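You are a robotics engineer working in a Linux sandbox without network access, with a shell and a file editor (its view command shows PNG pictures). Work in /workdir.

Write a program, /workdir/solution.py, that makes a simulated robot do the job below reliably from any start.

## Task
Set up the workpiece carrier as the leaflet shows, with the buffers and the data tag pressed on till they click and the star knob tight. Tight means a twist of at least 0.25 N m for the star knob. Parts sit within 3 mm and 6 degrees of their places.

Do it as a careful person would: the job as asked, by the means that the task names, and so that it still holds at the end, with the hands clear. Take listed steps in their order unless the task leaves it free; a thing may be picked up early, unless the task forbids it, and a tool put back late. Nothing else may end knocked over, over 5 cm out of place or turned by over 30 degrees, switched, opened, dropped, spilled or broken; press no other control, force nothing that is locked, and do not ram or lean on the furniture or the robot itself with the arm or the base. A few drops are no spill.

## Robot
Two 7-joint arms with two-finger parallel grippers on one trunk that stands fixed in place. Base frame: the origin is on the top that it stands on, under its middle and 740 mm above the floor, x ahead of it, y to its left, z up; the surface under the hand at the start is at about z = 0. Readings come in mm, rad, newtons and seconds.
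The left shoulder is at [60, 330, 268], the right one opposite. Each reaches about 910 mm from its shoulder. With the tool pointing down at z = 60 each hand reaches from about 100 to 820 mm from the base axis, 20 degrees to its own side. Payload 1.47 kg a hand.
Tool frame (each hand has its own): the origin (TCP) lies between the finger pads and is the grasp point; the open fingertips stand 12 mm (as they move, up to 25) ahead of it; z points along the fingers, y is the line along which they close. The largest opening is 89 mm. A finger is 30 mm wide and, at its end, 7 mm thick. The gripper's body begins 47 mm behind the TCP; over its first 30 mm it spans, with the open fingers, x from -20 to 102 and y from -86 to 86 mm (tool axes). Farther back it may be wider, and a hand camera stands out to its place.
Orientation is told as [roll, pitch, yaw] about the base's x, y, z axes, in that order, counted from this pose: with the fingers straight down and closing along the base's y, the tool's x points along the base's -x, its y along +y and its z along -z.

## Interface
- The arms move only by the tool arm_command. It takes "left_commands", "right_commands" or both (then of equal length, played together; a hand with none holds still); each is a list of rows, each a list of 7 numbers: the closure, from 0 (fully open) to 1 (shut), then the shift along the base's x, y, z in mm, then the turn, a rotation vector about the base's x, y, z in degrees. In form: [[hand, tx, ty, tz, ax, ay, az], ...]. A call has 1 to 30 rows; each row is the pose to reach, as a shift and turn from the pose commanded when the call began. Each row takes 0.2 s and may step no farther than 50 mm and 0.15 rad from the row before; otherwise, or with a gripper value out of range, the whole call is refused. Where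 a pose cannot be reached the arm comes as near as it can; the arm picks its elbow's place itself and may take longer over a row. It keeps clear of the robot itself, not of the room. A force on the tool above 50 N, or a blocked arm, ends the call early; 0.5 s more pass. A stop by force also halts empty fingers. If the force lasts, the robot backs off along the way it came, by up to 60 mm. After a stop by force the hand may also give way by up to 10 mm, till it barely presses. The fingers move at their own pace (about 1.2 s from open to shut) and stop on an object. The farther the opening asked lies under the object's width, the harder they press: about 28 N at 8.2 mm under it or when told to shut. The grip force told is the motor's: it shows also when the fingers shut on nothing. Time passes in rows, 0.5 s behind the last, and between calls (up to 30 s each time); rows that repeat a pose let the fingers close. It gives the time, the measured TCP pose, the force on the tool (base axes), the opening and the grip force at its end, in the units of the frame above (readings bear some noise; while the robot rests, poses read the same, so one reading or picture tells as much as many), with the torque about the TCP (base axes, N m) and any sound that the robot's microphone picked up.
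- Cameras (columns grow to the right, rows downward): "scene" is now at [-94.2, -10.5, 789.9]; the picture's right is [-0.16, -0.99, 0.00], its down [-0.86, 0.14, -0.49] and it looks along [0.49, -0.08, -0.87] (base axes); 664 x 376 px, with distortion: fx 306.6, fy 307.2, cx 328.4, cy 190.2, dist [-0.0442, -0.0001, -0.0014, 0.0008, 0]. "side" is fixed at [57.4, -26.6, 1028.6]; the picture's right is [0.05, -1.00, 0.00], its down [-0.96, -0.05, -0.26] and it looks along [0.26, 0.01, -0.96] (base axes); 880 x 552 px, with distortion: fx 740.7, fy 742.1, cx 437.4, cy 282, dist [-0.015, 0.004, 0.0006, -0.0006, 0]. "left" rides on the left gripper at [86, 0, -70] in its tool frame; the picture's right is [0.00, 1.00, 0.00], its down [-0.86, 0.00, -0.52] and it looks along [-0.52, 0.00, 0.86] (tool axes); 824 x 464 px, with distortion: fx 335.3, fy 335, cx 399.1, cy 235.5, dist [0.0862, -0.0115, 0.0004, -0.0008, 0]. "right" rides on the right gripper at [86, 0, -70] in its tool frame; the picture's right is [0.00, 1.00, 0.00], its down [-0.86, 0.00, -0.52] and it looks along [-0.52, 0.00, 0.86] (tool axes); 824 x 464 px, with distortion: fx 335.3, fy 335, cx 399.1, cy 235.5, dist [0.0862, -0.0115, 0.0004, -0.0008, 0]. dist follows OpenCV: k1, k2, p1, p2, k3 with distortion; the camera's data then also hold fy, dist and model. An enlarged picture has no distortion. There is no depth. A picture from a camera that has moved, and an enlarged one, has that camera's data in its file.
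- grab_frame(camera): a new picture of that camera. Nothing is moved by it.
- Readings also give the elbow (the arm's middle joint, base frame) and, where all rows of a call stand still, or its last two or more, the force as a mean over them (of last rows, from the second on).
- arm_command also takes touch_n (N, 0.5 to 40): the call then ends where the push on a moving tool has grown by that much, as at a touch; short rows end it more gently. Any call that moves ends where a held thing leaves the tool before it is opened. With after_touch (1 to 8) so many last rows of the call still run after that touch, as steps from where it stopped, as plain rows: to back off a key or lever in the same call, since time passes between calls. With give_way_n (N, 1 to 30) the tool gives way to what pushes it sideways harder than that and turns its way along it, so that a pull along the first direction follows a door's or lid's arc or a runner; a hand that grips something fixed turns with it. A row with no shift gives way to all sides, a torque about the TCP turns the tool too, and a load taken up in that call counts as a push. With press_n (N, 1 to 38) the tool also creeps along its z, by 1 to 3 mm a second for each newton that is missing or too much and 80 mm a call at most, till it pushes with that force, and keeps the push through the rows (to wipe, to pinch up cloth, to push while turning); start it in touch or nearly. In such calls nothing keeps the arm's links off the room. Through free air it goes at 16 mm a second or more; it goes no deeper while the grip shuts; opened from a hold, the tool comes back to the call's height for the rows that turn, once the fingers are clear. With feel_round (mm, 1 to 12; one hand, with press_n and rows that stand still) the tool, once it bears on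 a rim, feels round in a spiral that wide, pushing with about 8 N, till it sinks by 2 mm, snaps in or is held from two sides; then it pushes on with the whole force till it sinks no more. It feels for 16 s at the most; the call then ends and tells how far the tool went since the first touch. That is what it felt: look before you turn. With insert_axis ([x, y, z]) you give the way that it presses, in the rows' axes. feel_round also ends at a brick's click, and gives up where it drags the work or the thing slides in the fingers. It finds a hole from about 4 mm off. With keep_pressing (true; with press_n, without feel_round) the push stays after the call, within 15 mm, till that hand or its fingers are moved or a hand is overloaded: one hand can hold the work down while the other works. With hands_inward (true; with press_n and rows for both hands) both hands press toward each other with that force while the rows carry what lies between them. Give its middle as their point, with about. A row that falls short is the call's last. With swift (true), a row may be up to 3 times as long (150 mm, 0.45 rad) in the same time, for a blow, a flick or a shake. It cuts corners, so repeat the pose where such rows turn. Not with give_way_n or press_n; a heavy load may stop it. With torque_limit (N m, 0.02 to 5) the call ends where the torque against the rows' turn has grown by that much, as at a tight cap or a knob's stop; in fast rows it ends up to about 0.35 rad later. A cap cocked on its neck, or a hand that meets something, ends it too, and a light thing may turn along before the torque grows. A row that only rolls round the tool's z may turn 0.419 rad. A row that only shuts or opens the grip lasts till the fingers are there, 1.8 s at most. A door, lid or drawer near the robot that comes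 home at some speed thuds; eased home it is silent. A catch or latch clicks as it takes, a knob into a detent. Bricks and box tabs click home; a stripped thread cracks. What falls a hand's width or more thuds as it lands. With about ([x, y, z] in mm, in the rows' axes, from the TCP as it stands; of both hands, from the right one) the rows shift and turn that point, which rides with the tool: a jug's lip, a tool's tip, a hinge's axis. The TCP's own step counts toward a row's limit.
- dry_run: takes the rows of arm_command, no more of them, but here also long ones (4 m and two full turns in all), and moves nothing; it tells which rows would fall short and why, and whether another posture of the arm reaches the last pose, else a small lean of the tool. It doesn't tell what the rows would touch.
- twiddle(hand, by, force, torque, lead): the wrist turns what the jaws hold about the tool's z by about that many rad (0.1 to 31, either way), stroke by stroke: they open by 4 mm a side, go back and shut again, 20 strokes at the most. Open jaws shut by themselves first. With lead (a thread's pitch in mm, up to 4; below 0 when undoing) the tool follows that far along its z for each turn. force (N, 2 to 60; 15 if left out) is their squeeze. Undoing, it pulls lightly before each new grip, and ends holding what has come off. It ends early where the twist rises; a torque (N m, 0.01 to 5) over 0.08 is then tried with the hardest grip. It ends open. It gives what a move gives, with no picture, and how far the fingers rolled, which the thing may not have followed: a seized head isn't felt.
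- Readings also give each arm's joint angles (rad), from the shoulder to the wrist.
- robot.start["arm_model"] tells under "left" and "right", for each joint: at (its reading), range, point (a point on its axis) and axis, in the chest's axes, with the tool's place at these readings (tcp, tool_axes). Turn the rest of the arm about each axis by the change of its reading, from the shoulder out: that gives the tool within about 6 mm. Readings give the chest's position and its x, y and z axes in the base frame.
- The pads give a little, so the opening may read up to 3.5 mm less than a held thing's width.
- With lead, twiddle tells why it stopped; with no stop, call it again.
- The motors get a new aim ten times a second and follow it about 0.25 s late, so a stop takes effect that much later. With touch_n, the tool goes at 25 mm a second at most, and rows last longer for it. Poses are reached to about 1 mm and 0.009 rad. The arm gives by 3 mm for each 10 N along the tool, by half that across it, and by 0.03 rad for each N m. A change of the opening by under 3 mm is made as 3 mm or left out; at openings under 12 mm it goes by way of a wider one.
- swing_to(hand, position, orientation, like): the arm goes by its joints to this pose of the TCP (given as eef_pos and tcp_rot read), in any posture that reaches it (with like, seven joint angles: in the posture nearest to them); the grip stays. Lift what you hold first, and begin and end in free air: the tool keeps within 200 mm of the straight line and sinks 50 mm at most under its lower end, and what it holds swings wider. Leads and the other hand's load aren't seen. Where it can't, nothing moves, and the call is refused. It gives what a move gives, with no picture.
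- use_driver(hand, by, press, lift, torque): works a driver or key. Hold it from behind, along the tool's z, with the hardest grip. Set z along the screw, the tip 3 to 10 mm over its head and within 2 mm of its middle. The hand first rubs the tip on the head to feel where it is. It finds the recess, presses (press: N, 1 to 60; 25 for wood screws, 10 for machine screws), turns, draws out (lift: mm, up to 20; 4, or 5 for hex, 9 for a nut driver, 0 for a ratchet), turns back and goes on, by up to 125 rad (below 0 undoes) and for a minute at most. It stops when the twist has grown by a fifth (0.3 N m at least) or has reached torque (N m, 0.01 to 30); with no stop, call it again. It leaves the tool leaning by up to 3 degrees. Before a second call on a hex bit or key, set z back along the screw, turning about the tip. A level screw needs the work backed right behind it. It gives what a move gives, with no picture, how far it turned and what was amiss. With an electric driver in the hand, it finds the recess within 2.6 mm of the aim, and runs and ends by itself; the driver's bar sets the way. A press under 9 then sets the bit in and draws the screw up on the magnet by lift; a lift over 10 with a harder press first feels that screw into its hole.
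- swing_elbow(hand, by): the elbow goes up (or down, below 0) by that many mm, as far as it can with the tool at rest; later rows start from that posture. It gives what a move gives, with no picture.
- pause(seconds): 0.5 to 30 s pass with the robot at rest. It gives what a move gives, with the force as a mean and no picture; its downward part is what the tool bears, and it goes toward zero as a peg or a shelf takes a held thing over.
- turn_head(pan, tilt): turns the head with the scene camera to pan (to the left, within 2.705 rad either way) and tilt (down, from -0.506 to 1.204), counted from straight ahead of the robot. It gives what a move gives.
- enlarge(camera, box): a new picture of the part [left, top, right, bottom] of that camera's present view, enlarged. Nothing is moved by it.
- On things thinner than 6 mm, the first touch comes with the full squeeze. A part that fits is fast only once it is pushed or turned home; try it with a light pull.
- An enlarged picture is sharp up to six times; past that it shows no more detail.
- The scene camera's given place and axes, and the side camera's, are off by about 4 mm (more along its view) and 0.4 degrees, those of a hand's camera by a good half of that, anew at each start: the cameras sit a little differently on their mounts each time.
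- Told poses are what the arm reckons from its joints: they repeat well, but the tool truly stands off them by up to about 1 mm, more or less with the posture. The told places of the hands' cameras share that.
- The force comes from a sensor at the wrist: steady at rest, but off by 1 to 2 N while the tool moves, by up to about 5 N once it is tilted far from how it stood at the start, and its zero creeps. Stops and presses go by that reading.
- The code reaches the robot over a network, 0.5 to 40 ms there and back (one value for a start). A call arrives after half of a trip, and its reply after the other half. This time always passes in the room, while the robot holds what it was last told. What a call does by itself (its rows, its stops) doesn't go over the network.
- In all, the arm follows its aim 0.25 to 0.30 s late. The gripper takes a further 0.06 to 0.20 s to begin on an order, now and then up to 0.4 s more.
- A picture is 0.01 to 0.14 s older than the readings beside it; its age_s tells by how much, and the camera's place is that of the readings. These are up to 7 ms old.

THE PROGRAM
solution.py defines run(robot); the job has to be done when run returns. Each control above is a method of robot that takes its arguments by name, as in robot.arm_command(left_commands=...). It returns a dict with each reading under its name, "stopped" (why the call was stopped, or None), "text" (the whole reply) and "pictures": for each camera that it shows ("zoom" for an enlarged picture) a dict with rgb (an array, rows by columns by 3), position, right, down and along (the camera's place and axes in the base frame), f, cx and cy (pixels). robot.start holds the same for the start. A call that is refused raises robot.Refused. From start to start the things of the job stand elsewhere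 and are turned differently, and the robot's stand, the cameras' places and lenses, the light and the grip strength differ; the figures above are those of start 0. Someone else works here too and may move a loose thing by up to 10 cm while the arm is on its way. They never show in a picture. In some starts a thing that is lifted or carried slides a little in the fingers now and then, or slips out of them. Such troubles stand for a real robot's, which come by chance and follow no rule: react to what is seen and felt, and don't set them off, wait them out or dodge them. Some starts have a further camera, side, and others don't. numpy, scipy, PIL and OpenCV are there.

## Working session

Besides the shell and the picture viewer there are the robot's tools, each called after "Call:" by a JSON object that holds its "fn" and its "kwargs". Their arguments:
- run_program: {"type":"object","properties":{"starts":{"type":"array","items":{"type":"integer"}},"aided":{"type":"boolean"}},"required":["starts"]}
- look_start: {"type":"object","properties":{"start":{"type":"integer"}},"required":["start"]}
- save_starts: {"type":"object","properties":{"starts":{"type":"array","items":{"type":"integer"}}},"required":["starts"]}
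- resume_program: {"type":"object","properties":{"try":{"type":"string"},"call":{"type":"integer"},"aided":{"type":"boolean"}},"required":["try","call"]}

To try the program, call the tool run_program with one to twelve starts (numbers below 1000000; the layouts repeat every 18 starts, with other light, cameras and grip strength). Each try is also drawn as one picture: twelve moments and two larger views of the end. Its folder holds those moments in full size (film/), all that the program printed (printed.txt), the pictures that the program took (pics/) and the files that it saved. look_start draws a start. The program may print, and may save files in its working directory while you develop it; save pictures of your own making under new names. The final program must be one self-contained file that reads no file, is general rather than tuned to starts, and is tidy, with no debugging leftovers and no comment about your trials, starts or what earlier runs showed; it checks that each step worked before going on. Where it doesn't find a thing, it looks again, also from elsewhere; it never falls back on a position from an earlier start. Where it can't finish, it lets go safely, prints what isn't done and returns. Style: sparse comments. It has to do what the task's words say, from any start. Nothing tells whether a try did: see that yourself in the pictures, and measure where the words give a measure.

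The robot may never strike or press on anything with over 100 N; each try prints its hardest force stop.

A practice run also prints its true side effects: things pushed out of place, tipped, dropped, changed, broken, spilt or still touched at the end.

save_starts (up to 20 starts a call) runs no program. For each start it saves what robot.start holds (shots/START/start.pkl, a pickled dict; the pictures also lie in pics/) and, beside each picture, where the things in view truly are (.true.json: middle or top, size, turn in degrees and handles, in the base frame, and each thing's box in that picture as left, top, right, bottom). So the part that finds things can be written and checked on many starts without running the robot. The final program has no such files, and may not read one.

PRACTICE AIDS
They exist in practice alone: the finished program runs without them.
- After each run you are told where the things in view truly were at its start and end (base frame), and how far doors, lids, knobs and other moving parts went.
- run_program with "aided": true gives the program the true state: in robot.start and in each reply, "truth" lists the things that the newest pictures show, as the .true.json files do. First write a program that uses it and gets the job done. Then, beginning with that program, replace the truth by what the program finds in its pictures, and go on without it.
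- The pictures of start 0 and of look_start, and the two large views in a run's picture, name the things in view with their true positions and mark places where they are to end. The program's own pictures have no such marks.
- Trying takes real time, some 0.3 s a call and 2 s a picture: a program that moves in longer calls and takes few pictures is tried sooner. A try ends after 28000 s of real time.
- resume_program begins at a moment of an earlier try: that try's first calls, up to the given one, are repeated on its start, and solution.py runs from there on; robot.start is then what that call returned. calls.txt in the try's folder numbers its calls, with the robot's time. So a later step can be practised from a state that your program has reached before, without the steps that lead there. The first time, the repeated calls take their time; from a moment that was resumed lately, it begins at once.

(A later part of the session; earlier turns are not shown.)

```bash
cd /workdir && cat src/a_geometry.py src/b_things.py
```

```text
"""Sets up the workpiece carrier: buffers, tag, bushes, pins, nest plate, washer, star knob.

Lengths are in mm. A pose is a 4 x 4 matrix. A thing's frame has its origin in the middle of
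its foot and its z along the way that is up once it is fitted.
"""
import functools
import heapq
import itertools
import math
import warnings
from typing import NamedTuple

import cv2
import numpy as np
from scipy import ndimage
from scipy.spatial.transform import Rotation


# ---------------------------------------------------------------- geometry

IDENTITY = np.eye(3)
UP = IDENTITY[2]
DOWN = np.diag([-1.0, 1.0, -1.0])


def unit(v):
    v = np.asarray(v, float)
    return v / (norm(v)[..., None] + 1e-12)


def norm(v):
    return np.sqrt(np.einsum('...i,...i', v, v))


def wrap(angle):
    return (angle + np.pi) % (2 * np.pi) - np.pi


def angle_between(a, b):
    return np.degrees(np.arccos(np.clip(unit(a) @ unit(b), -1, 1)))


def rot(v):
    x, y, z = map(float, v)
    angle = math.sqrt(x * x + y * y + z * z) + 1e-12
    K = np.array([[0, -z, y], [z, 0, -x], [-y, x, 0]]) / angle
    return IDENTITY + math.sin(angle) * K + (1 - math.cos(angle)) * K @ K


def rotvec(R):
    return Rotation.from_matrix(R).as_rotvec()


def turn_z(degrees):
    return rot([0, 0, np.radians(degrees)])


def turn_y(degrees):
    return rot([0, np.radians(degrees), 0])


def turn_onto(a, b):
    """The shortest rotation that takes direction a to direction b."""
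    axis = np.cross(unit(a), unit(b))
    if norm(axis) < 1e-9:
        axis = np.cross(a, [0.6, 0.64, 0.48])
    return rot(unit(axis) * np.radians(angle_between(a, b)))


def pose(p=(0, 0, 0), R=IDENTITY):
    T = np.eye(4)
    T[:3, :3], T[:3, 3] = R, p
    return T


def inverse(T):
    return pose(-T[:3, :3].T @ T[:3, 3], T[:3, :3].T)


def apply(T, points):
    return np.asarray(points, float) @ T[:3, :3].T + T[:3, 3]


def shifted(T, by):
    return pose(T[:3, 3] + by, T[:3, :3])


def heading(T):
    return np.degrees(np.arctan2(T[1, 0], T[0, 0]))


def tool(yaw, lean=0.0):
    """Fingers down, the wrist leaning toward the bearing yaw, the camera on the upper side."""
    return turn_z(yaw) @ turn_y(lean) @ DOWN


def circle(count):
    t = (np.arange(count) + 0.5) * 2 * np.pi / count
    return np.c_[np.cos(t), np.sin(t), np.zeros(count)]


def box(centre, size):
    return pose(centre), np.array(size, float) / 2, False


def cylinder(x, y, radius, low, high):
    return pose([x, y, (low + high) / 2]), np.array([radius, radius, (high - low) / 2]), True


def distance(points, solid):
    """Signed distance from points to a box or a cylinder."""
    T, half, is_round = solid
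    q = np.abs((points - T[:3, 3]) @ T[:3, :3])
    a, b, c = q[..., 0] - half[0], q[..., 1] - half[1], q[..., 2] - half[2]
    if is_round:
        a, b = np.hypot(q[..., 0], q[..., 1]) - half[0], -1e3
    outside = np.maximum(a, 0) ** 2 + np.maximum(b, 0) ** 2 + np.maximum(c, 0) ** 2
    return np.sqrt(outside) + np.minimum(np.maximum(np.maximum(a, b), c), 0)


def box_surface(low, high, spacing):
    axes = [np.linspace(a, b, int(np.ceil((b - a) / spacing)) + 1) for a, b in zip(low, high)]
    grid = np.stack(np.meshgrid(*axes), -1).reshape(-1, 3)
    return grid[(np.isclose(grid, low) | np.isclose(grid, high)).any(1)]


# ---------------------------------------------------------------- the kit

# Outlines of the round things as (radius, height), from the foot up.
PROFILES = {
    'buffer': [(18.5, 0), (19, 0.5), (19, 19.5), (18.5, 20)],
    'tag': [(14.4, 0), (14.9, 0.5), (14.9, 12.3), (14.2, 13)],
    'bush': [(7.6, 0), (8.85, 1.7), (8.85, 14), (13.3, 14), (13.8, 14.5), (13.8, 22.5), (13.3, 23)],
    'thin pin': [(4.7, 0), (5.85, 1.6), (5.85, 18), (10.9, 18), (10.9, 30), (5.9, 30), (5.9, 47), (3.1, 53.5)],
    'thick pin': [(4.7, 0), (5.85, 1.6), (5.85, 18), (10.9, 18), (10.9, 30), (7.85, 30), (7.85, 47), (5, 53.5)],
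    'washer': [(15.3, 0), (15.7, 0.4), (15.7, 7.6), (15.3, 8)],
    'knob': [(9.2, 0), (9.2, 16), (20, 16), (20, 25), (17.3, 27), (5, 28)],
    'corner stud': [(5, 0), (5, 12), (3.45, 15)],
    'tag peg': [(3, 0), (3, 6), (1.4, 9)],
    'screw': [(3.85, 0), (3.85, 55), (2.8, 57)],
    'peg': [(3.65, 0), (3.65, 5), (3, 6)],
}
PROFILES['plain knob'] = PROFILES['knob']
# Radii of the circles that show on the under side and on the top.
FACE_CIRCLES = {
    'buffer': ([6, 9.5], [5.2, 9.5]), 'tag': ([4.7], [3.2, 10, 11.4]), 'bush': ([6.1], [6.1]),
    'washer': ([4.3], [4.3]), 'knob': ([5.2], []),
}
STAR_LOBE = 0.085
RESTING_TILTS = {'buffer': (0, 90, 180), 'tag': (0, 90, 180), 'bush': (0, 69, 90, 180), 'thin pin': (0, 90),
                 'thick pin': (0, 90), 'washer': (0, 180), 'knob': (0, 58, 90, 180)}
SHANK = {'bush': 14, 'thin pin': 18, 'thick pin': 18}
KIT = {'buffer': 4, 'tag': 1, 'bush': 2, 'thin pin': 1, 'thick pin': 1, 'nest': 1, 'washer': 1, 'knob': 1}
PLATE_TOP = 20.0
STUDS = [(84, 64), (-84, 64), (-84, -64), (84, -64)]
TAG_PEG = (0, -57)
BUSH_HOLES = [(-36, 0), (36, 0)]

# Flat things: size, circles on the top as (x, y, radius), and what stands on the top.
PLATES = {
    'carrier': ((200, 160, PLATE_TOP), [(*at, 9.15) for at in BUSH_HOLES] + [(*TAG_PEG, 15.4), (*TAG_PEG, 18.5)],
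                [('corner stud', at) for at in STUDS] + [('tag peg', TAG_PEG), ('screw', (0, 0))]),
    'board A': ((190, 220, 12), [],
                [('peg', (x, y)) for x in (-45, 45) for y in (0, 65)] + [('peg', (x, -60)) for x in (-60, 0, 60)]),
    'board B': ((200, 220, 24), [(-60, -5, 9.5), (60, -5, 9.5), (-30, -62, 6.5), (30, -62, 6.5)], []),
    'nest': ((180, 48, 16), [(-71, 0, 10), (-36, 0, 6.0), (0, 0, 4.3), (36, 0, 7.9), (71, 0, 10)], []),
}
LABELS = {'carrier': box((0, 56, PLATE_TOP), (100, 6, 0)), 'board A': box((0, -101, 12), (84, 6, 0)),
          'board B': box((0, -101, 24), (84, 6, 0))}
LEAFLET = pose((0, 48, 132.5), rot([np.radians(-20), 0, 0])), np.array([210, 1, 141.0]), False


def profile_solids(kind, x=0, y=0, z=0):
    profile = PROFILES[kind]
    return [cylinder(x, y, max(r0, r1) * (1 + STAR_LOBE * (kind == 'knob' and r1 > 12)), z + z0, z + z1)
            for (r0, z0), (r1, z1) in zip(profile, profile[1:]) if z1 > z0]


@functools.lru_cache(None)
def own_solids(kind):
    if kind == 'leaflet':
        return [LEAFLET, (pose((0, 192, 0), turn_z(180)) @ LEAFLET[0], *LEAFLET[1:])]
    if kind in PROFILES:
        return profile_solids(kind)
    size, _, posts = PLATES[kind]
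    solids = [box((0, 0, size[2] / 2), size)]
    solids += [cylinder(*at, PROFILES[post][0][0], 0, size[2] + height(post)) for post, at in posts]
    if kind == 'board B':
        solids += [box((x, 65, 15), (8, 64, 30)) for x in (-50, 50)]
    return solids


def height(kind):
    if kind == 'leaflet':
        return 265
    return PROFILES[kind][-1][1] if kind in PROFILES else PLATES[kind][0][2]


ROBOT_SOLIDS = [cylinder(0, 0, 62, 0, 130), cylinder(-20, 0, 40, 0, 800)] + [
    cylinder(60, y, *shape) for y in (-330, 330) for shape in ((64, 0, 12), (50, 0, 190), (75, 190, 330))]


class Thing:
    def __init__(self, kind, T, score=0.0):
        self.kind, self.T, self.score = kind, T, score
        self.seat = None
        self.set_down = False
        self.squeeze = 1.0

    @property
    def axis(self):
        return self.T[:3, 2]

    @property
    def centre(self):
        return apply(self.T, [0, 0, height(self.kind) / 2])

    @property
    def tilt(self):
        return angle_between(self.axis, UP)

    def solids(self):
        return [(self.T @ T, half, is_round) for T, half, is_round in own_solids(self.kind)]



def solids_of(things):
    return [solid for thing in things for solid in thing.solids()]


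def ground_level(points, things):
    """The height of the plate or table under the points."""
    level = np.zeros(points.shape[:-1])
    for thing in things:
        if thing.kind in PLATES:
            length, width, top = PLATES[thing.kind][0]
            over = (np.abs(apply(inverse(thing.T), points)[..., :2]) < [length / 2, width / 2]).all(-1)
            level = np.maximum(level, over * (thing.T[2, 3] + top))
    return level
```

```bash
cd /workdir && cat src/c_motion.py
```

```text
# ---------------------------------------------------------------- arms

OPEN = 88.9
CAMERA = pose([86, 0, -70], turn_y(-31.1) @ turn_z(90))


class Trouble(Exception):
    """A step did not work; the job may still go on after a fresh look."""


def fingertip(gap):
    """How far the fingertips stand ahead of the TCP."""
    return np.sqrt(55 ** 2 - (35.5 - (OPEN - gap) / 2) ** 2) - 29.7


@functools.lru_cache(None)
def gripper_pieces(gap):
    """Points on the pieces of the gripper in the tool frame, and the extra room that each piece needs."""
    tip, inner = fingertip(gap), gap / 2
    pieces = []
    for out, back, front, width, spacing, margin in ((7.5, 20, 0, 15.5, 4, 0), (11, 38, 20, 16, 6, 0.5),
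                                                     (22, 52, 38, 16, 8, 1.5), (42, 100, 52, 16, 12, 3)):
        piece = box_surface((-width, inner, tip - back), (width, inner + out, tip - front), spacing)
        pieces.append((np.vstack([piece, piece * [1, -1, 1]]), margin))
    return pieces + [(box_surface((-38, -52, -150), (38, 52, -75), 15), 5),
                     (box_surface((66, -16, -115), (103, 16, -48), 10), 4),
                     (box_surface((-48, -48, -290), (48, 48, -150), 24), 10)]


@functools.lru_cache(None)
def part_cloud(kind):
    if kind == 'nest':
        return box_surface((-90, -24, 0), (90, 24, 16), 8)
    return np.vstack([circle(24) * r + UP * z for r, z in PROFILES[kind]])


class Room:
    """The free space above the table and between some solids."""

    def __init__(self, solids):
        self.solids = solids
        centres = np.reshape([T[:3, 3] for T, _, _ in solids], (-1, 3))
        extents = np.reshape([np.abs(T[:3, :3]) @ half for T, half, _ in solids], (-1, 3))
        self.low, self.high = centres - extents, centres + extents

    def around(self, points, most=25):
        """The least distance from a cloud of points, or from each of several, to anything."""
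        least = np.minimum(points[..., 2].min(-1), most)
        flat = points.reshape(-1, 3)
        apart = np.maximum(self.low - flat.max(0), flat.min(0) - self.high).max(1)
        for k in np.nonzero(apart < least.max())[0]:
            least = np.minimum(least, distance(points, self.solids[k]).min(-1))
        return least

    def clearance(self, T, gap, most=25):
        """The least distance from the gripper to anything."""
        for points, margin in gripper_pieces(round(gap)):
            most = self.around(apply(T, points), most + margin) - margin
            if most < 0:
                break
        return most


def swing_and_spin(R):
    swing = turn_onto(-UP, R[:, 2])
    return rotvec(swing), np.radians(heading(swing.T @ R @ DOWN))


class Chain:
    """Kinematics of one arm."""

    def __init__(self, model, chest):
        self.zero, self.range = np.array(model['at']), np.array(model['range'])
        self.points, self.axes = np.array(model['point']) + chest, unit(model['axis'])
        self.solved = {}
        self.tool = pose(np.array(model['tcp']) + chest,
                         Rotation.from_matrix(np.array(model['tool_axes']).T).as_matrix())

    def forward(self, q):
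        R, t, points, axes = np.eye(3), np.zeros(3), [], []
        for point, axis, angle in zip(self.points, self.axes, q - self.zero):
            points.append(R @ point + t)
            axes.append(R @ axis)
            R = R @ rot(axis * angle)
            t = points[-1] - R @ point
        return pose(t, R) @ self.tool, np.array(points), np.array(axes)

    def bearing(self, T):
        wrist = T[:3, 3] - 200 * T[:3, 2] - self.points[0]
        return np.arctan2(wrist[1], wrist[0])

    def solve(self, T):
        """Joint angles that reach T, or a pose close to it, with the elbow up; None if there are none."""
        key = np.round(T[:3] / [0.04, 0.04, 0.04, 20]).astype(int).tobytes()
        if key not in self.solved:
            self.solved[key] = self.search(T)
        return self.solved[key]

    def search(self, T):
        sense, bearing = self.axes[0, 2], self.bearing(T)
        roll = wrap(swing_and_spin(T[:3, :3])[1] - np.pi - bearing)
        q = np.array([sense * bearing, -0.1, 0, 2.4, 0, 0.9, -sense * roll])
        weight = np.array([1, 1, 0.3, 1, 1, 1, 1])
        for _ in range(20):
            now, points, axes = self.forward(q)
            error = np.r_[(T[:3, 3] - now[:3, 3]) / 300, rotvec(T[:3, :3] @ now[:3, :3].T)]
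            if np.abs(error).max() < 5e-3:
                q[6] = wrap(q[6])
                inside = (q > self.range[:, 0] + 0.03) & (q < self.range[:, 1] - 0.03)
                return q if inside[:6].all() else None
            J = np.vstack([np.cross(axes, now[:3, 3] - points).T / 300, axes.T]) * weight
            step = weight * (J.T @ np.linalg.solve(J @ J.T + 1e-3 * np.eye(6), error))
            q += step * min(1, 0.4 / np.abs(step).max())
        return None


class Hand:
    def __init__(self, cell, name):
        self.cell, self.name = cell, name
        self.side = 1 if name == 'left' else -1
        start = cell.robot.start
        self.chain = Chain(start['arm_model'][name], np.array(start['chest position']))
        self.opening = OPEN
        self.held = None
        self.grip = None
        self.origin = None
        self.mount = np.eye(4)
        self.mat = None

    def reading(self, what):
        return np.array(self.cell.reply[f'{self.name}_{what}'], float)

    @property
    def T(self):
        R = Rotation.from_euler('xyz', self.reading('tcp_rot')).as_matrix()
        return pose(self.reading('eef_pos'), R @ DOWN)

    @property
    def gap(self):
        return float(self.reading('finger_gap'))

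    def holds(self):
        return self.gap > self.opening + 3

    def rows(self, poses):
        now, rows, last = self.T, [], np.zeros(3)
        for T in poses:
            v = rotvec(T[:3, :3] @ now[:3, :3].T)
            last = min((v, v - 2 * np.pi * unit(v)), key=lambda option: norm(option - last))
            rows.append([1 - self.opening / OPEN, *map(float, T[:3, 3] - now[:3, 3]), *map(float, np.degrees(last))])
        return rows

    def command(self, rows, **options):
        reply = self.cell.call('arm_command', **{self.name + '_commands': rows}, **options)
        return reply['stopped']

    def line(self, start, end, spin=None, step=40.0):
        """Poses along a straight line; spin is the turn about the tool's axis, the short way if None."""
        (swing0, spin0), (swing1, spin1) = swing_and_spin(start[:3, :3]), swing_and_spin(end[:3, :3])
        spin = wrap(spin1 - spin0) if spin is None else spin
        shift = end[:3, 3] - start[:3, 3]
        count = int(max(norm(shift) / step, (norm(swing1 - swing0) + abs(spin)) / 0.135)) + 1
        return [pose(start[:3, 3] + t * shift,
                     rot(swing0 + t * (swing1 - swing0)) @ rot(UP * (spin0 + t * spin)) @ DOWN)
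                for t in np.arange(1, count + 1) / count]

    def follow(self, poses):
        for first in range(0, len(poses), 21):
            stopped = self.command(self.rows(poses[first:first + 21]))
            if stopped:
                raise Trouble(f'{self.name} hand {stopped}')
        if norm(self.T[:3, 3] - poses[-1][:3, 3]) > 4 or norm(rotvec(self.T[:3, :3].T @ poses[-1][:3, :3])) > 0.04:
            raise Trouble(f'the {self.name} hand fell short')

    def move(self, T, step=40.0):
        self.follow(self.line(self.T, T, step=step))

    def shift(self, by, step=25.0, **options):
        """Moves by that much, whatever the tool bears; tells why the move was stopped."""
        count = int(norm(by) / step) + 1
        return self.command([[1 - self.opening / OPEN, *map(float, by * (k + 1) / count), 0, 0, 0] for k in range(count)], **options)

    def set_opening(self, opening):
        self.opening = float(np.clip(opening, 0, OPEN))
        self.shift(np.zeros(3))

    def in_reach(self, poses):
        picked = poses[::-1][::int(np.ceil(len(poses) / 30))][::-1]
        try:
            return 'fall short' not in self.cell.ask('dry_run', **{self.name + '_commands': self.rows(picked)})['text']
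        except Trouble:
            return False

    def strain(self, T):
        """How awkward the arm's posture at T is; infinite where T is out of reach."""
        q = self.chain.solve(T)
        if q is None:
            return np.inf
        leaflet = self.cell.first('leaflet')
        if leaflet and Room(leaflet.solids()).around(self.chain.forward(q)[1][3:6], 70) < 60:
            return np.inf
        return max(abs(q[6]) - 2.6, 0) * 6 + max(q[3] - 2.8, 0) * 10 + max(0.9 - q[3], 0) * 3 + max(0.45 - q[5], 0) * 10

    def effort(self, T):
        strain = self.strain(T)
        if np.isinf(strain):
            return strain
        roll = abs(self.chain.solve(T)[6] - self.reading('joint angles')[6])
        return strain + 0.2 * roll + norm(T[:3, 3] - self.T[:3, 3]) / 500

    def spin_to(self, T):
        """The turn about the tool's axis that leads to T without passing the last joint's stop."""
        q = self.chain.solve(T)
        spins = []
        for where, joint in ((self.T, self.reading('joint angles')[6]), (T, 0 if q is None else q[6])):
            guess = np.pi + self.chain.bearing(where) + self.side * joint
            spins.append(guess + wrap(swing_and_spin(where[:3, :3])[1] - guess))
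        return spins[1] - spins[0]

    def clearance(self, T, room):
        least = room.clearance(T, max(self.gap, self.opening), 14)
        return room.around(apply(T @ self.grip, part_cloud(self.held.kind)), least) if self.held else least

    def route(self, goal, then=()):
        """A free path to the goal from which the poses in then can be reached too, or None."""
        start, room = self.T, Room(self.cell.solids())
        ends = [min(12, self.clearance(T, room) - 2) for T in (start, goal)]
        spins = [self.spin_to(goal)]
        if abs(spins[0]) > np.pi + 0.5:
            spins.append(wrap(spins[0]))
        near = norm(goal[:2, 3] - start[:2, 3]) < 70
        tries = 0
        for level, inward in ((0, 0), (105, 0), (135, 0), (135, 0.5), (200, 0), (200, 0.5), (320, 0.5), (320, 1))[not near:]:
            over = [pose([*(T[:2, 3] + inward * (np.array([320, 120 * self.side]) - T[:2, 3])),
                          max(T[2, 3], level)], T[:3, :3]) for T in (start, goal)]
            for spin in spins:
                legs = [(over[0], over[1], spin, 12 if level else min(ends))]
                legs = [(start, over[0], None, ends[0])] * (not np.allclose(start, over[0])) + legs
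                legs += [(over[1], goal, None, ends[1])] * (not np.allclose(goal, over[1]))
                if any(self.clearance(T, room) < min(needed, *[end + norm(T[:3, 3] - at[:3, 3]) / 4 for end, at in zip(ends, (start, goal))])
                       for *leg, needed in legs for T in self.line(*leg, step=15)):
                    continue
                path = [T for *leg, _ in legs for T in self.line(*leg)]
                onward = [T for a, b in zip([goal, *then], then) for T in self.line(a, b)]
                if self.in_reach(path + onward):
                    return path
                tries += 1
                if tries > 3:
                    return None
        return None

    def go(self, goal, then=()):
        path = self.route(goal, then)
        if path:
            self.follow(path)
        return bool(path)

    def swing(self, T):
        """Goes by the joints to a pose high above the table, into the elbow-up posture."""
        if self.T[2, 3] < 320:
            self.move(shifted(self.T, UP * (340 - self.T[2, 3])))
        with warnings.catch_warnings():
            warnings.simplefilter('ignore')
            angles = Rotation.from_matrix(T[:3, :3] @ DOWN).as_euler('xyz')
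        self.cell.call('swing_to', hand=self.name, position=T[:3, 3].tolist(), orientation=angles.tolist(),
                       like=self.chain.solve(T).tolist())

    def park(self):
        goal = pose([300, 470 * self.side, 340], tool(180 + 30 * self.side))
        if norm(self.T[:3, 3] - goal[:3, 3]) > 10 and not self.go(goal):
            self.swing(goal)
```

```bash
cd /workdir && cat src/d_vision.py
```

```text
# ---------------------------------------------------------------- outlines and pictures

def outline(kind, eye, step):
    """Points, tangents and weights of the edges that a thing shows to an eye in its own frame."""
    grain = 2.0 ** np.round(np.log2(norm(eye) / 60))
    return stored_outline(kind, tuple(np.round(eye / grain) * grain + 0.01), step)


@functools.lru_cache(3000)
def stored_outline(kind, eye, step):
    return (round_outline if kind in PROFILES else flat_outline)(kind, np.array(eye), step)


def ring(kind, radius, z, angles):
    if kind == 'knob' and radius > 12:
        radius = radius * (1 + STAR_LOBE * np.cos(6 * angles))
    return np.stack([radius * np.cos(angles), radius * np.sin(angles), np.full(len(angles), z)], 1)


def round_outline(kind, eye, step):
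    profile = PROFILES[kind]
    count = 72
    angles = np.arange(count) * 2 * np.pi / count
    rings = [ring(kind, r, z, angles) for r, z in profile]
    tangents = [unit(np.roll(P, -1, 0) - np.roll(P, 1, 0)) for P in rings]
    normals = [-UP] + [unit(np.cross(t0 + t1, b - a))
                       for a, b, t0, t1 in zip(rings, rings[1:], tangents, tangents[1:])] + [UP]
    pieces = []
    for i, P in enumerate(rings):
        below, above = (((eye - P) * n).sum(1) > 0 for n in normals[i:i + 2])
        crease = np.mean((normals[i] * normals[i + 1]).sum(-1)) < 0.6
        weight = np.where(below != above, 1.0, 0.5 * crease * below)
        weight[np.arange(count) % max(1, round(count * step / (2 * np.pi * profile[i][0]))) > 0] = 0
        pieces.append((P, tangents[i], weight))
    for i, (a, b) in enumerate(zip(rings, rings[1:])):
        if profile[i + 1][1] - profile[i][1] < 1.5:
            continue
        facing = ((eye - a) * normals[i + 1]).sum(1)
        for j in np.nonzero(facing * np.roll(facing, -1) < 0)[0]:
            k = (j + 1) % count
            share = facing[j] / (facing[j] - facing[k])
            pieces.append(line_piece(a[j] + share * (a[k] - a[j]), b[j] + share * (b[k] - b[j]), step))
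    for outward, radii, z in zip((-1, 1), FACE_CIRCLES.get(kind, ()), (0, height(kind))):
        if unit(eye - UP * z)[2] * outward > 0.2:
            pieces += [circle_piece((0, 0, z), r, step) for r in radii]
    points, tangents, weights = join(pieces)
    probes = points[:, None] + unit(eye - points)[:, None] * (0.6 * 1.35 ** np.arange(16))[:, None]
    radii, levels = np.array(profile, float).T
    limit = np.interp(probes[..., 2], levels + 1e-6 * np.arange(len(levels)), radii, left=0, right=0)
    if kind == 'knob':
        limit *= 1 + STAR_LOBE * (limit > 12) * np.cos(6 * np.arctan2(probes[..., 1], probes[..., 0]))
    seen = (np.hypot(probes[..., 0], probes[..., 1]) > limit - 0.15).all(1)
    return points[seen], tangents[seen], weights[seen]


def circle_piece(centre, radius, step):
    rim = circle(max(8, int(2 * np.pi * radius / step)))
    return rim * radius + centre, np.cross(UP, rim), 1.0


def line_piece(a, b, step, weight=1.0):
    a, b = np.array(a, float), np.array(b, float)
    count = int(norm(b - a) / step) + 1
    return a + (b - a) * ((np.arange(count) + 0.5) / count)[:, None], unit(b - a), weight


def join(pieces):
    points = np.vstack([p[0] for p in pieces])
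    tangents = np.vstack([np.broadcast_to(p[1], p[0].shape) for p in pieces])
    weights = np.concatenate([np.broadcast_to(p[2], len(p[0])) for p in pieces])
    return points[weights > 0], tangents[weights > 0], weights[weights > 0]


def flat_outline(kind, eye, step):
    if kind == 'leaflet':
        corners = [(-210, 96, 265), (-210, 0, 0.5), (210, 0, 0.5), (210, 96, 265)]
        return join([line_piece(a, b, 4 * step) for a, b in zip(corners, corners[1:])])
    (length, width, top), circles, posts = PLATES[kind]
    corners = np.array([(1, 1, 0), (-1, 1, 0), (-1, -1, 0), (1, -1, 0)]) * [length / 2, width / 2, 0]
    pieces = [circle_piece((x, y, top), r, step) for x, y, r in circles]
    for a, b in zip(corners, np.roll(corners, -1, 0)):
        facing = unit(eye - a) @ unit(a + b)
        pieces.append(line_piece(a + UP * top, b + UP * top, 2.5 * step, 0.5 if facing > 0 else 1.0))
        if kind == 'nest' and facing > 0.1:
            pieces.append(line_piece(a, b, 2.5 * step))
    for post, at in posts:
        points, tangents, weights = outline(post, np.round((eye - [*at, top]) / 10) * 10, step)
        pieces.append((points + [*at, top], tangents, weights))
    points, tangents, weights = join(pieces)
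    seen = ~hidden(points, eye, own_solids(kind)[1:], -1.5)
    return points[seen], tangents[seen], weights[seen]


def hidden(points, eye, solids, grow):
    """Which points lie behind one of the solids."""
    result, directions = np.zeros(len(points), bool), unit(points - eye)
    for T, half, is_round in solids:
        half, toward = np.maximum(half + grow, 0.1), T[:3, 3] - eye
        tangent = toward @ toward - half @ half
        close = np.nonzero(directions @ toward > (np.sqrt(tangent) if tangent > 0 else -np.inf))[0]
        if len(close) == 0:
            continue
        start, ray = -toward @ T[:3, :3], (points[close] - eye) @ T[:3, :3] + 1e-9
        near, far = ((-np.sign(ray) * half - start) / ray).max(1), ((np.sign(ray) * half - start) / ray).min(1)
        if is_round:
            a, b = (ray[:, :2] ** 2).sum(1), ray[:, :2] @ start[:2]
            root = np.sqrt(np.maximum(b * b - a * (start[:2] @ start[:2] - half[0] ** 2), 0))
            near, far = np.maximum(near, (-b - root) / a), np.minimum(far, (-b + root) / a)
        result[close] |= (near < far) & (near < 1) & (far > 0)
    return result


def finger_solids(T, gap):
    solids = []
    for side, (out, back, front) in itertools.product((-1, 1), ((8, 20, 0), (11, 38, 20), (22, 52, 38), (42, 100, 52))):
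        centre = (0, side * (gap + out) / 2, fingertip(gap) - (back + front) / 2)
        solids.append((T @ pose(centre), np.array([32, out, back - front]) / 2, False))
    return solids


def sample(image, pixels):
    grid = np.asarray(pixels, np.float32)
    values = cv2.remap(image, grid.reshape(len(grid), -1, 2), None, cv2.INTER_LINEAR, borderMode=cv2.BORDER_REPLICATE)
    return values.reshape(grid.shape[:-1] + image.shape[2:])


def ramp(x, zero, one):
    return np.clip((x - zero) / (one - zero), 0, 1)


def mat_colour(view):
    colours = view.smooth(1.6)[::4, ::4].reshape(-1, 3)
    r, g, b = np.log(colours + 8).T
    green = np.where(g > np.maximum(r, b), g - (r + b) / 2, -1)
    return np.median(colours[green > np.percentile(green, 70)], 0)


def tints(rgb, mat):
    """How well each pixel fits each colour, judged against the colour of the mat."""
    r, g, b = np.moveaxis(np.log(rgb / mat + 0.08), -1, 0)
    warm, light, reddish = (r + g) / 2 - b, (r + g + b) / 3, ramp(r - g, 0.6, 0.9)
    yellow, blue = ramp(warm, 0.25, 0.5) * (1 - reddish), ramp(-warm, 0.25, 0.45)
    plain = (1 - reddish) * (1 - yellow) * (1 - blue)
    grey = plain * ramp((r + b) / 2 - g, 0.06, 0.13)
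    black = np.maximum(ramp(light, -0.5, -1.0) * (1 - reddish) * (1 - yellow), grey * ramp(light, 0.15, -0.3))
    glare = ramp(rgb.min(-1), 170, 210) * ramp(rgb[..., 0], 225, 245)
    return {'red': reddish * ramp(g - b, 0.6, 0.4), 'yellow': np.maximum(yellow, 0.55 * glare), 'blue': blue, 'plain': np.maximum(plain, glare),
            'black': black, 'covered': 1 - plain + grey, 'white': grey * ramp(light, 0, 0.3)}


def edge_layers(rgb, count=8):
    """The strength of the edges in a picture, a layer for each direction."""
    shades = np.log(rgb + 30)
    shades = 1.4 * shades - 0.82 * shades.mean(2, keepdims=True)
    gx, gy = (cv2.Sobel(shades, cv2.CV_32F, *order) / 4 for order in ((1, 0), (0, 1)))
    a, b = (gx * gx - gy * gy).sum(2), 2 * (gx * gy).sum(2)
    size, direction = np.sqrt(np.hypot(a, b)), np.arctan2(b, a) / 2
    pixels, across = np.indices(size.shape)[::-1].transpose(1, 2, 0), np.dstack([np.cos(direction), np.sin(direction)])
    ridge = size >= np.maximum(sample(size, pixels + across), sample(size, pixels - across))
    strength = ridge * size ** 2 / (size ** 2 + 0.09 ** 2)
    return np.array([strength * ramp(np.cos(2 * (direction - k * np.pi / count)), 0.5, 0.85) for k in range(count)], np.float32)


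class View:
    """An enlarged picture of a hand's camera."""

    def __init__(self, picture, hand, T, gap):
        self.hand, self.tool, self.fingers = hand, T, finger_solids(T, gap)
        axes = np.array([picture['right'], picture['down'], picture['along']]).T
        self.told = pose(picture['position'], Rotation.from_matrix(axes).as_matrix())
        self.f, self.middle = picture['f'], np.array([picture['cx'], picture['cy']])
        self.rgb = picture['rgb']
        self.size = np.array(self.rgb.shape[1::-1])
        self.slack = np.eye(4)
        self.blurred = {}

    def smooth(self, sigma):
        if sigma not in self.blurred:
            self.blurred[sigma] = cv2.GaussianBlur(self.rgb.astype(np.float32), (0, 0), sigma)
        return self.blurred[sigma]

    def edges(self):
        return edge_layers(self.smooth(0.8)).max(0)

    def tints(self):
        return tints(self.smooth(1.6), self.hand.mat)

    @property
    def T(self):
        return self.told @ self.hand.mount @ self.slack

    @property
    def eye(self):
        return self.T[:3, 3]

    def project(self, points):
        local = apply(inverse(self.T), points)
        return local[..., :2] / np.maximum(local[..., 2:], 1) * self.f + self.middle

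    def ground(self, pixels):
        """Where the rays through the pixels meet the table."""
        rays = np.c_[(pixels - self.middle) / self.f, np.ones(len(pixels))] @ self.T[:3, :3].T
        return self.eye + rays * self.eye[2] / np.maximum(-rays[:, 2:], 0.05)

    def scale(self, point):
        """Pixels for each mm."""
        return self.f / max(apply(inverse(self.T), point)[2], 1)

    def sees(self, points, solids=()):
        pixels = self.project(points)
        seen = ((pixels > 3) & (pixels < self.size - 4)).all(1)
        if seen.any():
            seen[seen] = ~hidden(points[seen], self.eye, self.fingers, 0.7) & ~hidden(points[seen], self.eye, solids, -0.5)
        return seen


def spacing(view, thing):
    return max(1.5, round(5 / view.scale(thing.centre)) / 2)


def measure(view, thing, reach, solids=()):
    """Looks for the picture's edges within reach (mm) of the thing's outline.

    Gives the outline's points, the directions in which a move of them shows, how far off the
    edges lie along these, the points' weights and the edges' strengths.
    """
    eye = apply(inverse(thing.T), view.eye)
    scale = view.scale(thing.centre)
    points, tangents, weights = outline(thing.kind, eye, spacing(view, thing))
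    points, tangents = apply(thing.T, points * [1, thing.squeeze, 1]), tangents @ thing.T[:3, :3].T
    seen = view.sees(points, solids) & (norm(np.cross(tangents, unit(points - view.eye))) > 0.25)
    points, tangents, weights = points[seen], tangents[seen], weights[seen]
    if len(points) < 6:
        return None
    pixels = view.project(points)
    along = unit(view.project(points + 0.1 * tangents) - pixels)
    across = along[:, ::-1] * [1, -1]
    normals = unit(np.cross(tangents, points - view.eye))
    gain = ((view.project(points + 0.1 * normals) - pixels) * across).sum(1) / 0.1
    pitch = 2.0 ** np.clip(np.round(np.log2(reach * scale / 7)), 0, 2)
    half = max(2, int(np.ceil(reach * scale / pitch)))
    offsets = np.arange(-half - 2, half + 3) * pitch
    grid = pixels[:, None] + across[:, None] * offsets[:, None]
    image = view.smooth(0.8 * pitch)
    colours = sum(sample(image, grid + along[:, None] * k * pitch) for k in (-1.5, 0, 1.5)) / 3
    change = (colours[:, 2:] - colours[:, :-2]) / (colours.mean((1, 2)) + 30)[:, None, None]
    grey = change.mean(2, keepdims=True)
    slope = np.sqrt(grey[..., 0] ** 2 + 2 * ((change - grey) ** 2).sum(2))
    before, at, after = slope[:, :-2], slope[:, 1:-1], slope[:, 2:]
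    strength = np.where((at >= before) & (at > after), at ** 2 / (at ** 2 + 0.06 ** 2), 0)
    place = offsets[2:-2] + pitch * np.clip(0.5 * (before - after) / np.minimum(before - 2 * at + after, -1e-6), -0.5, 0.5)
    best = np.argmax((strength + 0.3 * np.minimum(at, 1) * (strength > 0)) * np.exp(-0.5 * (place / (0.8 * half * pitch)) ** 2), 1)
    rows = np.arange(len(points))
    return points, normals, place[rows, best] / gain, weights, strength[rows, best]


def twist_rows(points, normals, T):
    """How a small shift and turn in the axes of T moves the points along their normals."""
    local, direction = apply(inverse(T), points), normals @ T[:3, :3]
    return np.c_[direction, np.cross(local, direction)]


def nudged(T, twist):
    return T @ pose(twist[:3], rot(twist[3:]))


def solve_robustly(A, offsets, weights, tolerance, stiffness, pull=0):
    x = np.zeros(A.shape[1])
    for width in (3, 2, 1.5, 1, 1):
        w = weights / (1 + ((offsets - A @ x) / (width * tolerance)) ** 2) ** 2
        x = np.linalg.solve(A.T @ (A * w[:, None]) + np.diag(stiffness), A.T @ (w * offsets) + stiffness * pull)
    return x


FREE = (10, 10, 10, 0.3, 0.3, 0.3)
FLAT = (10, 10, 1e-4, 1e-6, 1e-6, 0.3)
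UPRIGHT = (10, 10, 10, 1e-6, 1e-6, 0.3)


def refine(thing, views, reaches, freedom=FREE, solids=(), riders=()):
    """Fits the thing's pose to the edges, its own and those of the riders that have their seats on it.

    freedom tells how far it may be off, along and about its own axes.
    """
    middle = pose(UP * height(thing.kind) / 2 * (thing.kind in PROFILES))
    stiffness, moved = 1 / np.array(freedom) ** 2, np.zeros(6)
    for reach in reaches:
        rows, group = [], [thing] + [Thing(rider.kind, thing.T @ rider.seat) for rider in riders]
        for view, member in itertools.product(views, group):
            found = measure(view, member, reach, [*solids, *solids_of(other for other in group if other is not member)])
            if found:
                points, normals, offsets, weights, strengths = found
                tolerance = max(0.3 * reach, 0.6 / view.scale(thing.centre))
                rows.append(np.c_[twist_rows(points, normals, thing.T @ middle) / tolerance,
                                  offsets / tolerance, weights * strengths * (1 if member is thing else 0.4)])
        if not rows:
            break
        rows = np.vstack(rows)
        twist = solve_robustly(rows[:, :6], rows[:, 6], rows[:, 7], 1, stiffness, -moved)
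        thing.T = nudged(thing.T @ middle, twist) @ inverse(middle)
        moved += twist
    return thing


def edge_support(thing, views, solids=()):
    """The share of the outline that the pictures bear out, and the outline's visible length."""
    hits = total = 0.0
    for view in views:
        tolerance = max(0.5, 0.9 / view.scale(thing.centre))
        found = measure(view, thing, 2 * tolerance, solids)
        if found:
            offsets, weights, strengths = found[2:]
            weights = weights * spacing(view, thing)
            hits += (weights * strengths * np.exp(-0.5 * (offsets / tolerance) ** 2)).sum()
            total += weights.sum()
    return hits / (total + 10), total


def calibrate(views, plates, reaches):
    """Fits the flat things and the mounts of the cameras together; each view may be a little off."""
    hands = list({view.hand: 0 for view in views})
    spread = np.concatenate([FLAT] * len(plates) + [(2, 2, 2, 0.005, 0.005, 0.005)] * len(hands)
                            + [(0.4, 0.4, 0.4, 0.001, 0.001, 0.001)] * len(views))
    for reach in reaches:
        blocks = []
        for (i, plate), (k, view) in itertools.product(enumerate(plates), enumerate(views)):
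            found = measure(view, plate, reach)
            if found:
                points, normals, offsets, weights, strengths = found
                block = np.zeros((len(points), len(spread) // 6, 6))
                block[:, i] = twist_rows(points, normals, plate.T)
                block[:, len(plates) + hands.index(view.hand)] = block[:, k - len(views)] = -twist_rows(points, normals, view.T)
                tolerance = max(0.3 * reach, 0.6 / view.scale(plate.centre))
                blocks.append(np.c_[block.reshape(len(points), -1) / tolerance, offsets / tolerance, 0.2 * weights * strengths])
        rows = np.vstack(blocks)
        so_far = [np.r_[T[:3, 3], rotvec(T[:3, :3])] for T in [h.mount for h in hands] + [v.slack for v in views]]
        twists = iter(solve_robustly(rows[:, :-2], rows[:, -2], rows[:, -1], 1, 1 / spread ** 2,
                                     -np.r_[np.zeros(6 * len(plates)), np.ravel(so_far)]).reshape(-1, 6))
        for plate in plates:
            plate.T = nudged(plate.T, next(twists))
        for hand in hands:
            hand.mount = nudged(hand.mount, next(twists))
        for view in views:
            view.slack = nudged(view.slack, next(twists))
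```

```bash
cd /workdir && cat src/e_finding.py
```

```text
# ---------------------------------------------------------------- finding things

CELL = 4.0
AREA = np.stack(np.meshgrid(np.arange(20, 700, CELL), np.arange(-620, 620, CELL), [0.0], indexing='ij'), -1)[:, :, 0]
REVERSAL = {'buffer': 20, 'tag': 13, 'thin pin': 48, 'thick pin': 48}
TINT = {'buffer': 'black', 'thick pin': 'black', 'tag': 'yellow', 'bush': 'yellow', 'knob': 'red',
        'washer': 'plain', 'thin pin': 'plain', 'nest': 'blue'}


def plan_views(views, images, z, solids=()):
    """Each image as a map of the area at height z; NaN where its view does not see."""
    points = (AREA + UP * np.asarray(z)[..., None]).reshape(-1, 3)
    maps = [np.where(view.sees(points, solids).reshape(AREA.shape[:2]),
                     sample(image.astype(np.float32), view.project(points).reshape(*AREA.shape[:2], 2)), np.nan)
            for view, image in zip(views, images)]
    return np.array(maps)


def tint_map(views, tint, z, solids=()):
    return plan_views(views, [view.tints[tint] for view in views], z, solids)


def mean_seen(maps):
    return np.nansum(maps, 0) / np.maximum(np.isfinite(maps).sum(0), 1)


def peaks(scores, spacing, least):
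    cells = np.argwhere((scores == ndimage.maximum_filter(scores, int(2 * spacing / CELL) + 1)) & (scores > least))
    return sorted(map(tuple, cells), key=lambda cell: -scores[cell])


def rectangles(filled, inner, outer, turns, least=0.25):
    """Poses on the table at which the inner rectangle is filled and the rest of the outer one is empty."""
    reach = int(norm(outer[1][:2]) / CELL) + 3
    grid = np.stack(np.meshgrid(*[np.arange(-reach, reach + 1) * CELL] * 2, [0], indexing='ij'), -1)[:, :, 0]
    scores = []
    for turn in turns:
        inside, around = (ramp(distance(grid @ turn_z(turn), (T, half + 99 * UP, False)), CELL / 2, -CELL / 2)
                          for T, half, _ in (inner, outer))
        kernel = inside / inside.sum() - (around - inside) / (around - inside).sum()
        scores.append(cv2.filter2D(filled.astype(np.float32), -1, kernel.astype(np.float32), borderType=cv2.BORDER_CONSTANT))
    scores = np.array(scores)
    return [pose(AREA[cell], turn_z(turns[scores[:, cell[0], cell[1]].argmax()])) for cell in peaks(scores.max(0), 60, least)]


def find_flat(kind, views, others, likely_heading=None):
    """The best fit for the carrier, a board or the nest, clear of the others; None if there is none."""
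    length, width, top = PLATES[kind][0]
    solids, options = solids_of(others), []
    for level in (0, 30) if kind == 'nest' else (0,):
        places = rectangles(mean_seen(tint_map(views, TINT.get(kind, 'covered'), top + level)),
                            box((0, 0, 0), (length, width, 0)), box((0, 0, 0), (length + 30, width + 30, 0)), range(0, 180, 4))
        places = [T for T in places if all(norm(T[:2, 3] - other.T[:2, 3]) > 120 for other in others if other.kind != 'nest')]
        for T, turn in itertools.product(places[:4], range(0, 360, 90 if 'board' in kind else 180)):
            thing = Thing(kind, shifted(T, UP * level) @ pose(R=turn_z(turn)))
            refine(thing, views, (14, 9, 6, 4), UPRIGHT if kind == 'nest' else FLAT, solids)
            share, length_seen = np.transpose([edge_support(refine(Thing(kind, thing.T), [view], (4, 2.5, 1.5), FLAT, solids), [view], solids)
                                               for view in views])
            thing.score = share @ length_seen / (length_seen.sum() + 5)
            if thing.score > 0.25:
                likely = 0 if likely_heading is None else 0.15 * np.cos(np.radians(heading(thing.T) - likely_heading))
                options.append((thing.score + likely, thing))
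    return max(options, key=lambda option: option[0], default=(0, None))[1]


def find_leaflet(views, solids):
    """Finds the foot of the leaflet, which faces the robot."""
    white = mean_seen(tint_map(views, 'white', 0, solids))
    places = rectangles(white, box((0, 6, 0), (420, 12, 0)), box((0, 0, 0), (450, 24, 0)), range(-130, -50, 2), 0.45)
    return [refine(Thing('leaflet', T), views, (10, 6, 4), FLAT) for T in places[:1]]


def find_clutter(views, things):
    """Boxes round whatever else covers the mat, and a map of the bare mat."""
    solids = ROBOT_SOLIDS + solids_of(things)
    maps = tint_map(views, 'covered', 0, solids)
    bare = np.nan_to_num(maps, nan=1).min(0) < 0.5
    covered = ndimage.binary_opening(ndimage.binary_closing(~bare & np.isfinite(maps).any(0), iterations=2), iterations=7)
    boxes, band = [], 8
    for row in range(0, len(covered), band):
        for run, in ndimage.find_objects(ndimage.label(covered[row:row + band].mean(0) > 0.5)[0]):
            low, high = AREA[row, run.start], AREA[row, run.stop - 1] + [band * CELL, 0, 80]
            boxes.append(box((low + high) / 2, high - low))
    return boxes, bare


def spots(views, tint, things, clutter):
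    """Places of that tint where the pictures show edges that the known things do not account for."""
    covers = ROBOT_SOLIDS + solids_of(t for t in things if t.kind not in PLATES) + [(T, half + 15, False) for T, half, _ in clutter]
    covers += [(t.T @ LABELS[t.kind][0], *LABELS[t.kind][1:]) for t in things if t.kind in LABELS]
    images = []
    for view in views:
        edges = ramp(view.edges, 0.4, 0.8).astype(np.float32)
        for thing in (t for t in things if t.kind in PLATES):
            points = outline(thing.kind, apply(inverse(thing.T), view.eye), 1)[0]
            for pixel in view.project(apply(thing.T, np.vstack([points, points * [1, 1, 0]]))).round().astype(int).tolist():
                cv2.circle(edges, pixel, 3, 0, -1)
        grid = np.indices(edges.shape)[::-1, 1::3, 1::3].transpose(1, 2, 0)
        covered = hidden(view.ground(grid.reshape(-1, 2)), view.eye, covers + view.fingers, 4).reshape(grid.shape[:2])
        free = cv2.resize(np.float32(~covered), tuple(view.size))
        blobs = [cv2.GaussianBlur(image * free, (0, 0), width * view.scale(view.ground(view.size[None] / 2)[0]))
                 for image, width in ((edges, 12), (np.float32(view.tints[tint]), 7))]
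        images.append(np.sqrt(blobs[0] * blobs[1]))
    level = ground_level(AREA, things) + 14
    scores = mean_seen(plan_views(views, images, level, ROBOT_SOLIDS + solids_of(t for t in things if t.kind == 'leaflet')))
    return [AREA[cell] + UP * level[cell] for cell in peaks(scores, 12, 0.08)]


def axis_choices(kind):
    tilts = (0, 90) if 'pin' in kind else (0, 14, 27, 40, 53, 66, 78, 90, 106, 122, 140, 160, 180)
    counts = [max(1, round((48 if 'pin' in kind else 26) * np.sin(np.radians(tilt)))) for tilt in tilts]
    return [turn_z(360 * k / count) @ turn_y(tilt) for tilt, count in zip(tilts, counts) for k in range(count)]


@functools.lru_cache(None)
def template(kind, slant):
    """The outline and some inner points, about the thing's middle, as seen from that many degrees off its axis."""
    shape = 'plain knob' if kind == 'knob' else kind
    points, tangents, weights = round_outline(shape, turn_y(slant) @ [0, 0.01, 400], 2.5)
    levels = np.linspace(2, height(kind) - 2, 3)
    inner = np.vstack([circle(6) * 0.7 * np.interp(z, *np.array(PROFILES[kind]).T[::-1]) + UP * z for z in levels])
    return points - UP * height(kind) / 2, tangents, weights, inner - UP * height(kind) / 2


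class Patch:
    """A view's surroundings of a point, at one pixel to the mm, as evidence for edges and tints."""
    HALF = 64

    def __init__(self, view, point, solids):
        self.point, self.range = point, norm(view.eye - point)
        self.axes = turn_onto(UP, point - view.eye)
        plane = np.indices((2 * self.HALF,) * 2)[::-1].transpose(1, 2, 0) - self.HALF
        places = point + plane @ self.axes[:, :2].T
        self.seen = view.sees(places.reshape(-1, 3), solids).reshape(places.shape[:2])
        rgb = sample(view.smooth(0.8 if view.scale(point) < 2.2 else 1.6), view.project(places))
        edges = [cv2.GaussianBlur(cv2.dilate(layer, np.ones((3, 3))), (0, 0), 0.9) for layer in edge_layers(rgb)]
        self.edges = np.array([layer - np.maximum(1.1 * cv2.GaussianBlur(layer, (0, 0), 5), 0.3) for layer in edges]) * self.seen
        self.tints = tints(rgb, view.hand.mat)

    def flatten(self, offsets):
        local = offsets @ self.axes
        return local[:, :2] / (1 + local[:, 2:] / self.range)

    def scores(self, kind, turns, heights, shifts):
        """Evidence for the thing, for each of its turns, with its middle at that height and each shift."""
        tint = np.minimum(self.tints[TINT[kind]] - 0.5, 0.5 * (TINT[kind] != 'plain')) * self.seen
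        layers = np.float32(np.concatenate([self.edges, tint[None]])).ravel()
        size = 2 * self.HALF
        steps = self.flatten(shifts).round().astype(int) @ [1, size]
        result = []
        for R, z in zip(turns, heights):
            back = -self.axes[:, 2] @ R
            points, tangents, weights, inner = template(kind, 5 * round(angle_between(back, UP) / 5))
            R = R @ turn_z(np.degrees(np.arctan2(back[1], back[0])))
            pixels = self.flatten(np.vstack([points, inner]) @ R.T + UP * (z - self.point[2])).round().astype(int)
            along = tangents @ R.T @ self.axes
            layer = np.r_[np.round(np.arctan2(along[:, 0], -along[:, 1]) * 8 / np.pi).astype(int) % 8, [8] * len(inner)]
            cells = layer * size * size + (pixels + self.HALF) @ [1, size]
            result.append(np.r_[weights, [1.0] * len(inner)] @ layers.take(cells[:, None] + steps, mode='clip'))
        return np.array(result)


def resting_heights(kind, R, levels):
    """The heights of the thing's middle where it lies on one of the levels or stands in a hole there."""
    lift = -((part_cloud(kind) - UP * height(kind) / 2) @ R[2]).min()
    sunk = [level - SHANK[kind] for level in levels if kind in SHANK and R[2, 2] > 0.99 and level > SHANK[kind]]
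    return [level + lift for level in [*levels, *sunk]]


def gleam(view, pin, solids):
    """Evidence for a polished pin, whose edges are faint: it stands out from the ground all along."""
    spine = apply(pin.T, np.arange(0.5, height(pin.kind))[:, None] * UP)
    across = np.cross(pin.axis, unit(pin.centre - view.eye))
    offsets = np.r_[-22, -18, 18, 22, np.arange(-3.5, 4)]
    light = np.log(sample(view.smooth(0.8), view.project(spine[:, None] + offsets[:, None] * unit(across))).mean(2) + 20)
    contrast = np.maximum(np.abs(light[:, 4:] - np.median(light[:, :4])).max(1), np.ptp(light[:, 4:], axis=1))
    return (2 * ramp(contrast, 0.15, 0.4) - 1.4)[view.sees(spine, solids)].sum() * norm(across)


def evidence(thing, views, solids):
    """How much of the pictures the thing explains, in mm of edge for each view that sees it."""
    total = []
    for view in views:
        share, length = edge_support(thing, [view], solids)
        inner = apply(thing.T, template(thing.kind, 0)[3] + UP * height(thing.kind) / 2)
        inner = inner[view.sees(inner, solids)]
        if len(inner) > 4:
            tint = tints(sample(view.smooth(0.8), view.project(inner)[None]), view.hand.mat)[TINT[thing.kind]].mean()
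            total.append((share - 0.3) * length - 150 * max(0.55 - tint, 0)
                         + (gleam(view, thing, solids) if thing.kind == 'thin pin' else 0))
    return sum(total) / max(len(total), 1.5)


def implausibility(thing, things):
    """A penalty for a thing that floats, sinks into another or leans on nothing."""
    points = apply(thing.T, part_cloud(thing.kind))
    room = np.min([distance(points, solid) for solid in solids_of(things) + ROBOT_SOLIDS], 0)
    if thing.kind in SHANK and thing.tilt < 10 and any(
            norm(apply(t.T, [x, y, 0])[:2] - thing.centre[:2]) < 4 for t in things if t.kind in PLATES for x, y, _ in PLATES[t.kind][1]):
        return 0
    misfit = max(abs(min(room.min(), points[:, 2].min())) - 2.5, 0)
    leaning = room[points[:, 2] > points[:, 2].min() + 4].min() < 3
    resting = min(abs(thing.tilt - tilt) for tilt in RESTING_TILTS[thing.kind]) < 8
    return 6 * misfit + 20 * (not leaning and not resting) + 6 * (thing.tilt > 100)


def judged(kind, T, views, things):
    solids = ROBOT_SOLIDS + solids_of(things)
    thing = refine(Thing(kind, T), views, (3, 2, 1.5, 1), (5, 5, 5, 0.1, 0.1, 0.3), solids)
    if kind == 'washer' and thing.tilt > 90:
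        thing.T = thing.T @ pose(UP * height(kind), turn_y(180))
    thing.score = evidence(thing, views, solids) - implausibility(thing, things)
    return thing


def search(kinds, point, views, things, keep=3):
    """Poses of things of these kinds that rest near the point, the best first."""
    views = [view for view in views if view.sees(point + circle(6) * 10, ROBOT_SOLIDS).sum() > 2]
    patches = [Patch(view, point, ROBOT_SOLIDS + solids_of(t for t in things if t.kind not in PLATES)) for view in views]
    shifts = np.stack(np.meshgrid(*[np.arange(-16, 17, 1.6)] * 2, [0]), -1).reshape(-1, 3)
    levels = set(ground_level(point + shifts, things))
    found = []
    for kind in kinds if views else ():
        turns, heights = zip(*[(R, z) for R in axis_choices(kind) for z in resting_heights(kind, R, levels)])
        scores = sum(patch.scores(kind, turns, heights, shifts) for patch in patches)
        taken = []
        for k in np.argsort(-scores.max(1)):
            if all(angle_between(turns[k][:, 2], turns[j][:, 2]) > 20 or abs(heights[k] - heights[j]) > 5 for j in taken):
                taken.append(k)
            if len(taken) == keep:
                break
        options = [judged(kind, pose([*(point + shifts[scores[k].argmax()])[:2], heights[k]], turns[k] @ turn_z(spin))
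                          @ pose(-UP * height(kind) / 2), views, things)
                   for k in taken for spin in ((0, 20, 40) if kind == 'knob' else (0,))]
        best = max(options, key=lambda thing: thing.score)
        if kind in REVERSAL:
            options.append(judged(kind, best.T @ pose(UP * REVERSAL[kind], turn_y(180)), views, things))
        found += options
    return sorted(found, key=lambda thing: -thing.score)


def find_parts(views, wanted, things, clutter, ruled_out):
    """Finds the wanted number of each kind of round part among the known things."""
    parts = []
    for tint in ('red', 'yellow', 'black', 'plain'):
        kinds = [kind for kind in wanted if wanted[kind] and TINT[kind] == tint and kind in PROFILES]
        if not kinds:
            continue
        places = spots(views, tint, things + parts, clutter)[:14 if tint == 'plain' else sum(wanted[k] for k in kinds) + 4]
        options = [thing for point in places for thing in search(kinds, point, views, things + parts)]
        for thing in sorted(options, key=lambda thing: -thing.score):
            if (thing.score > 0 and sum(part.kind == thing.kind for part in parts) < wanted[thing.kind]
                    and all(norm(thing.centre - other.centre) > 20 for other in parts + [t for t in ruled_out if t.kind == thing.kind])):
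                parts.append(thing)
    return parts


def settle(thing, views, solids):
    """Takes a thing that nearly stands or lies for one that does so exactly, and fits it again."""
    nearest = 90 * round(thing.tilt / 90)
    freedom = (5, 5, 5, 0.1, 0.1, 0.3)
    if abs(thing.tilt - nearest) < (3 if thing.kind == 'nest' else 7):
        axis = unit(thing.axis * ([1, 1, 0] if nearest == 90 else UP))
        thing.T = pose(thing.centre - axis * height(thing.kind) / 2, turn_onto(thing.axis, axis) @ thing.T[:3, :3])
        freedom = freedom if nearest == 90 else UPRIGHT
    return refine(thing, views, (1.5, 1, 0.8), freedom, solids)
```

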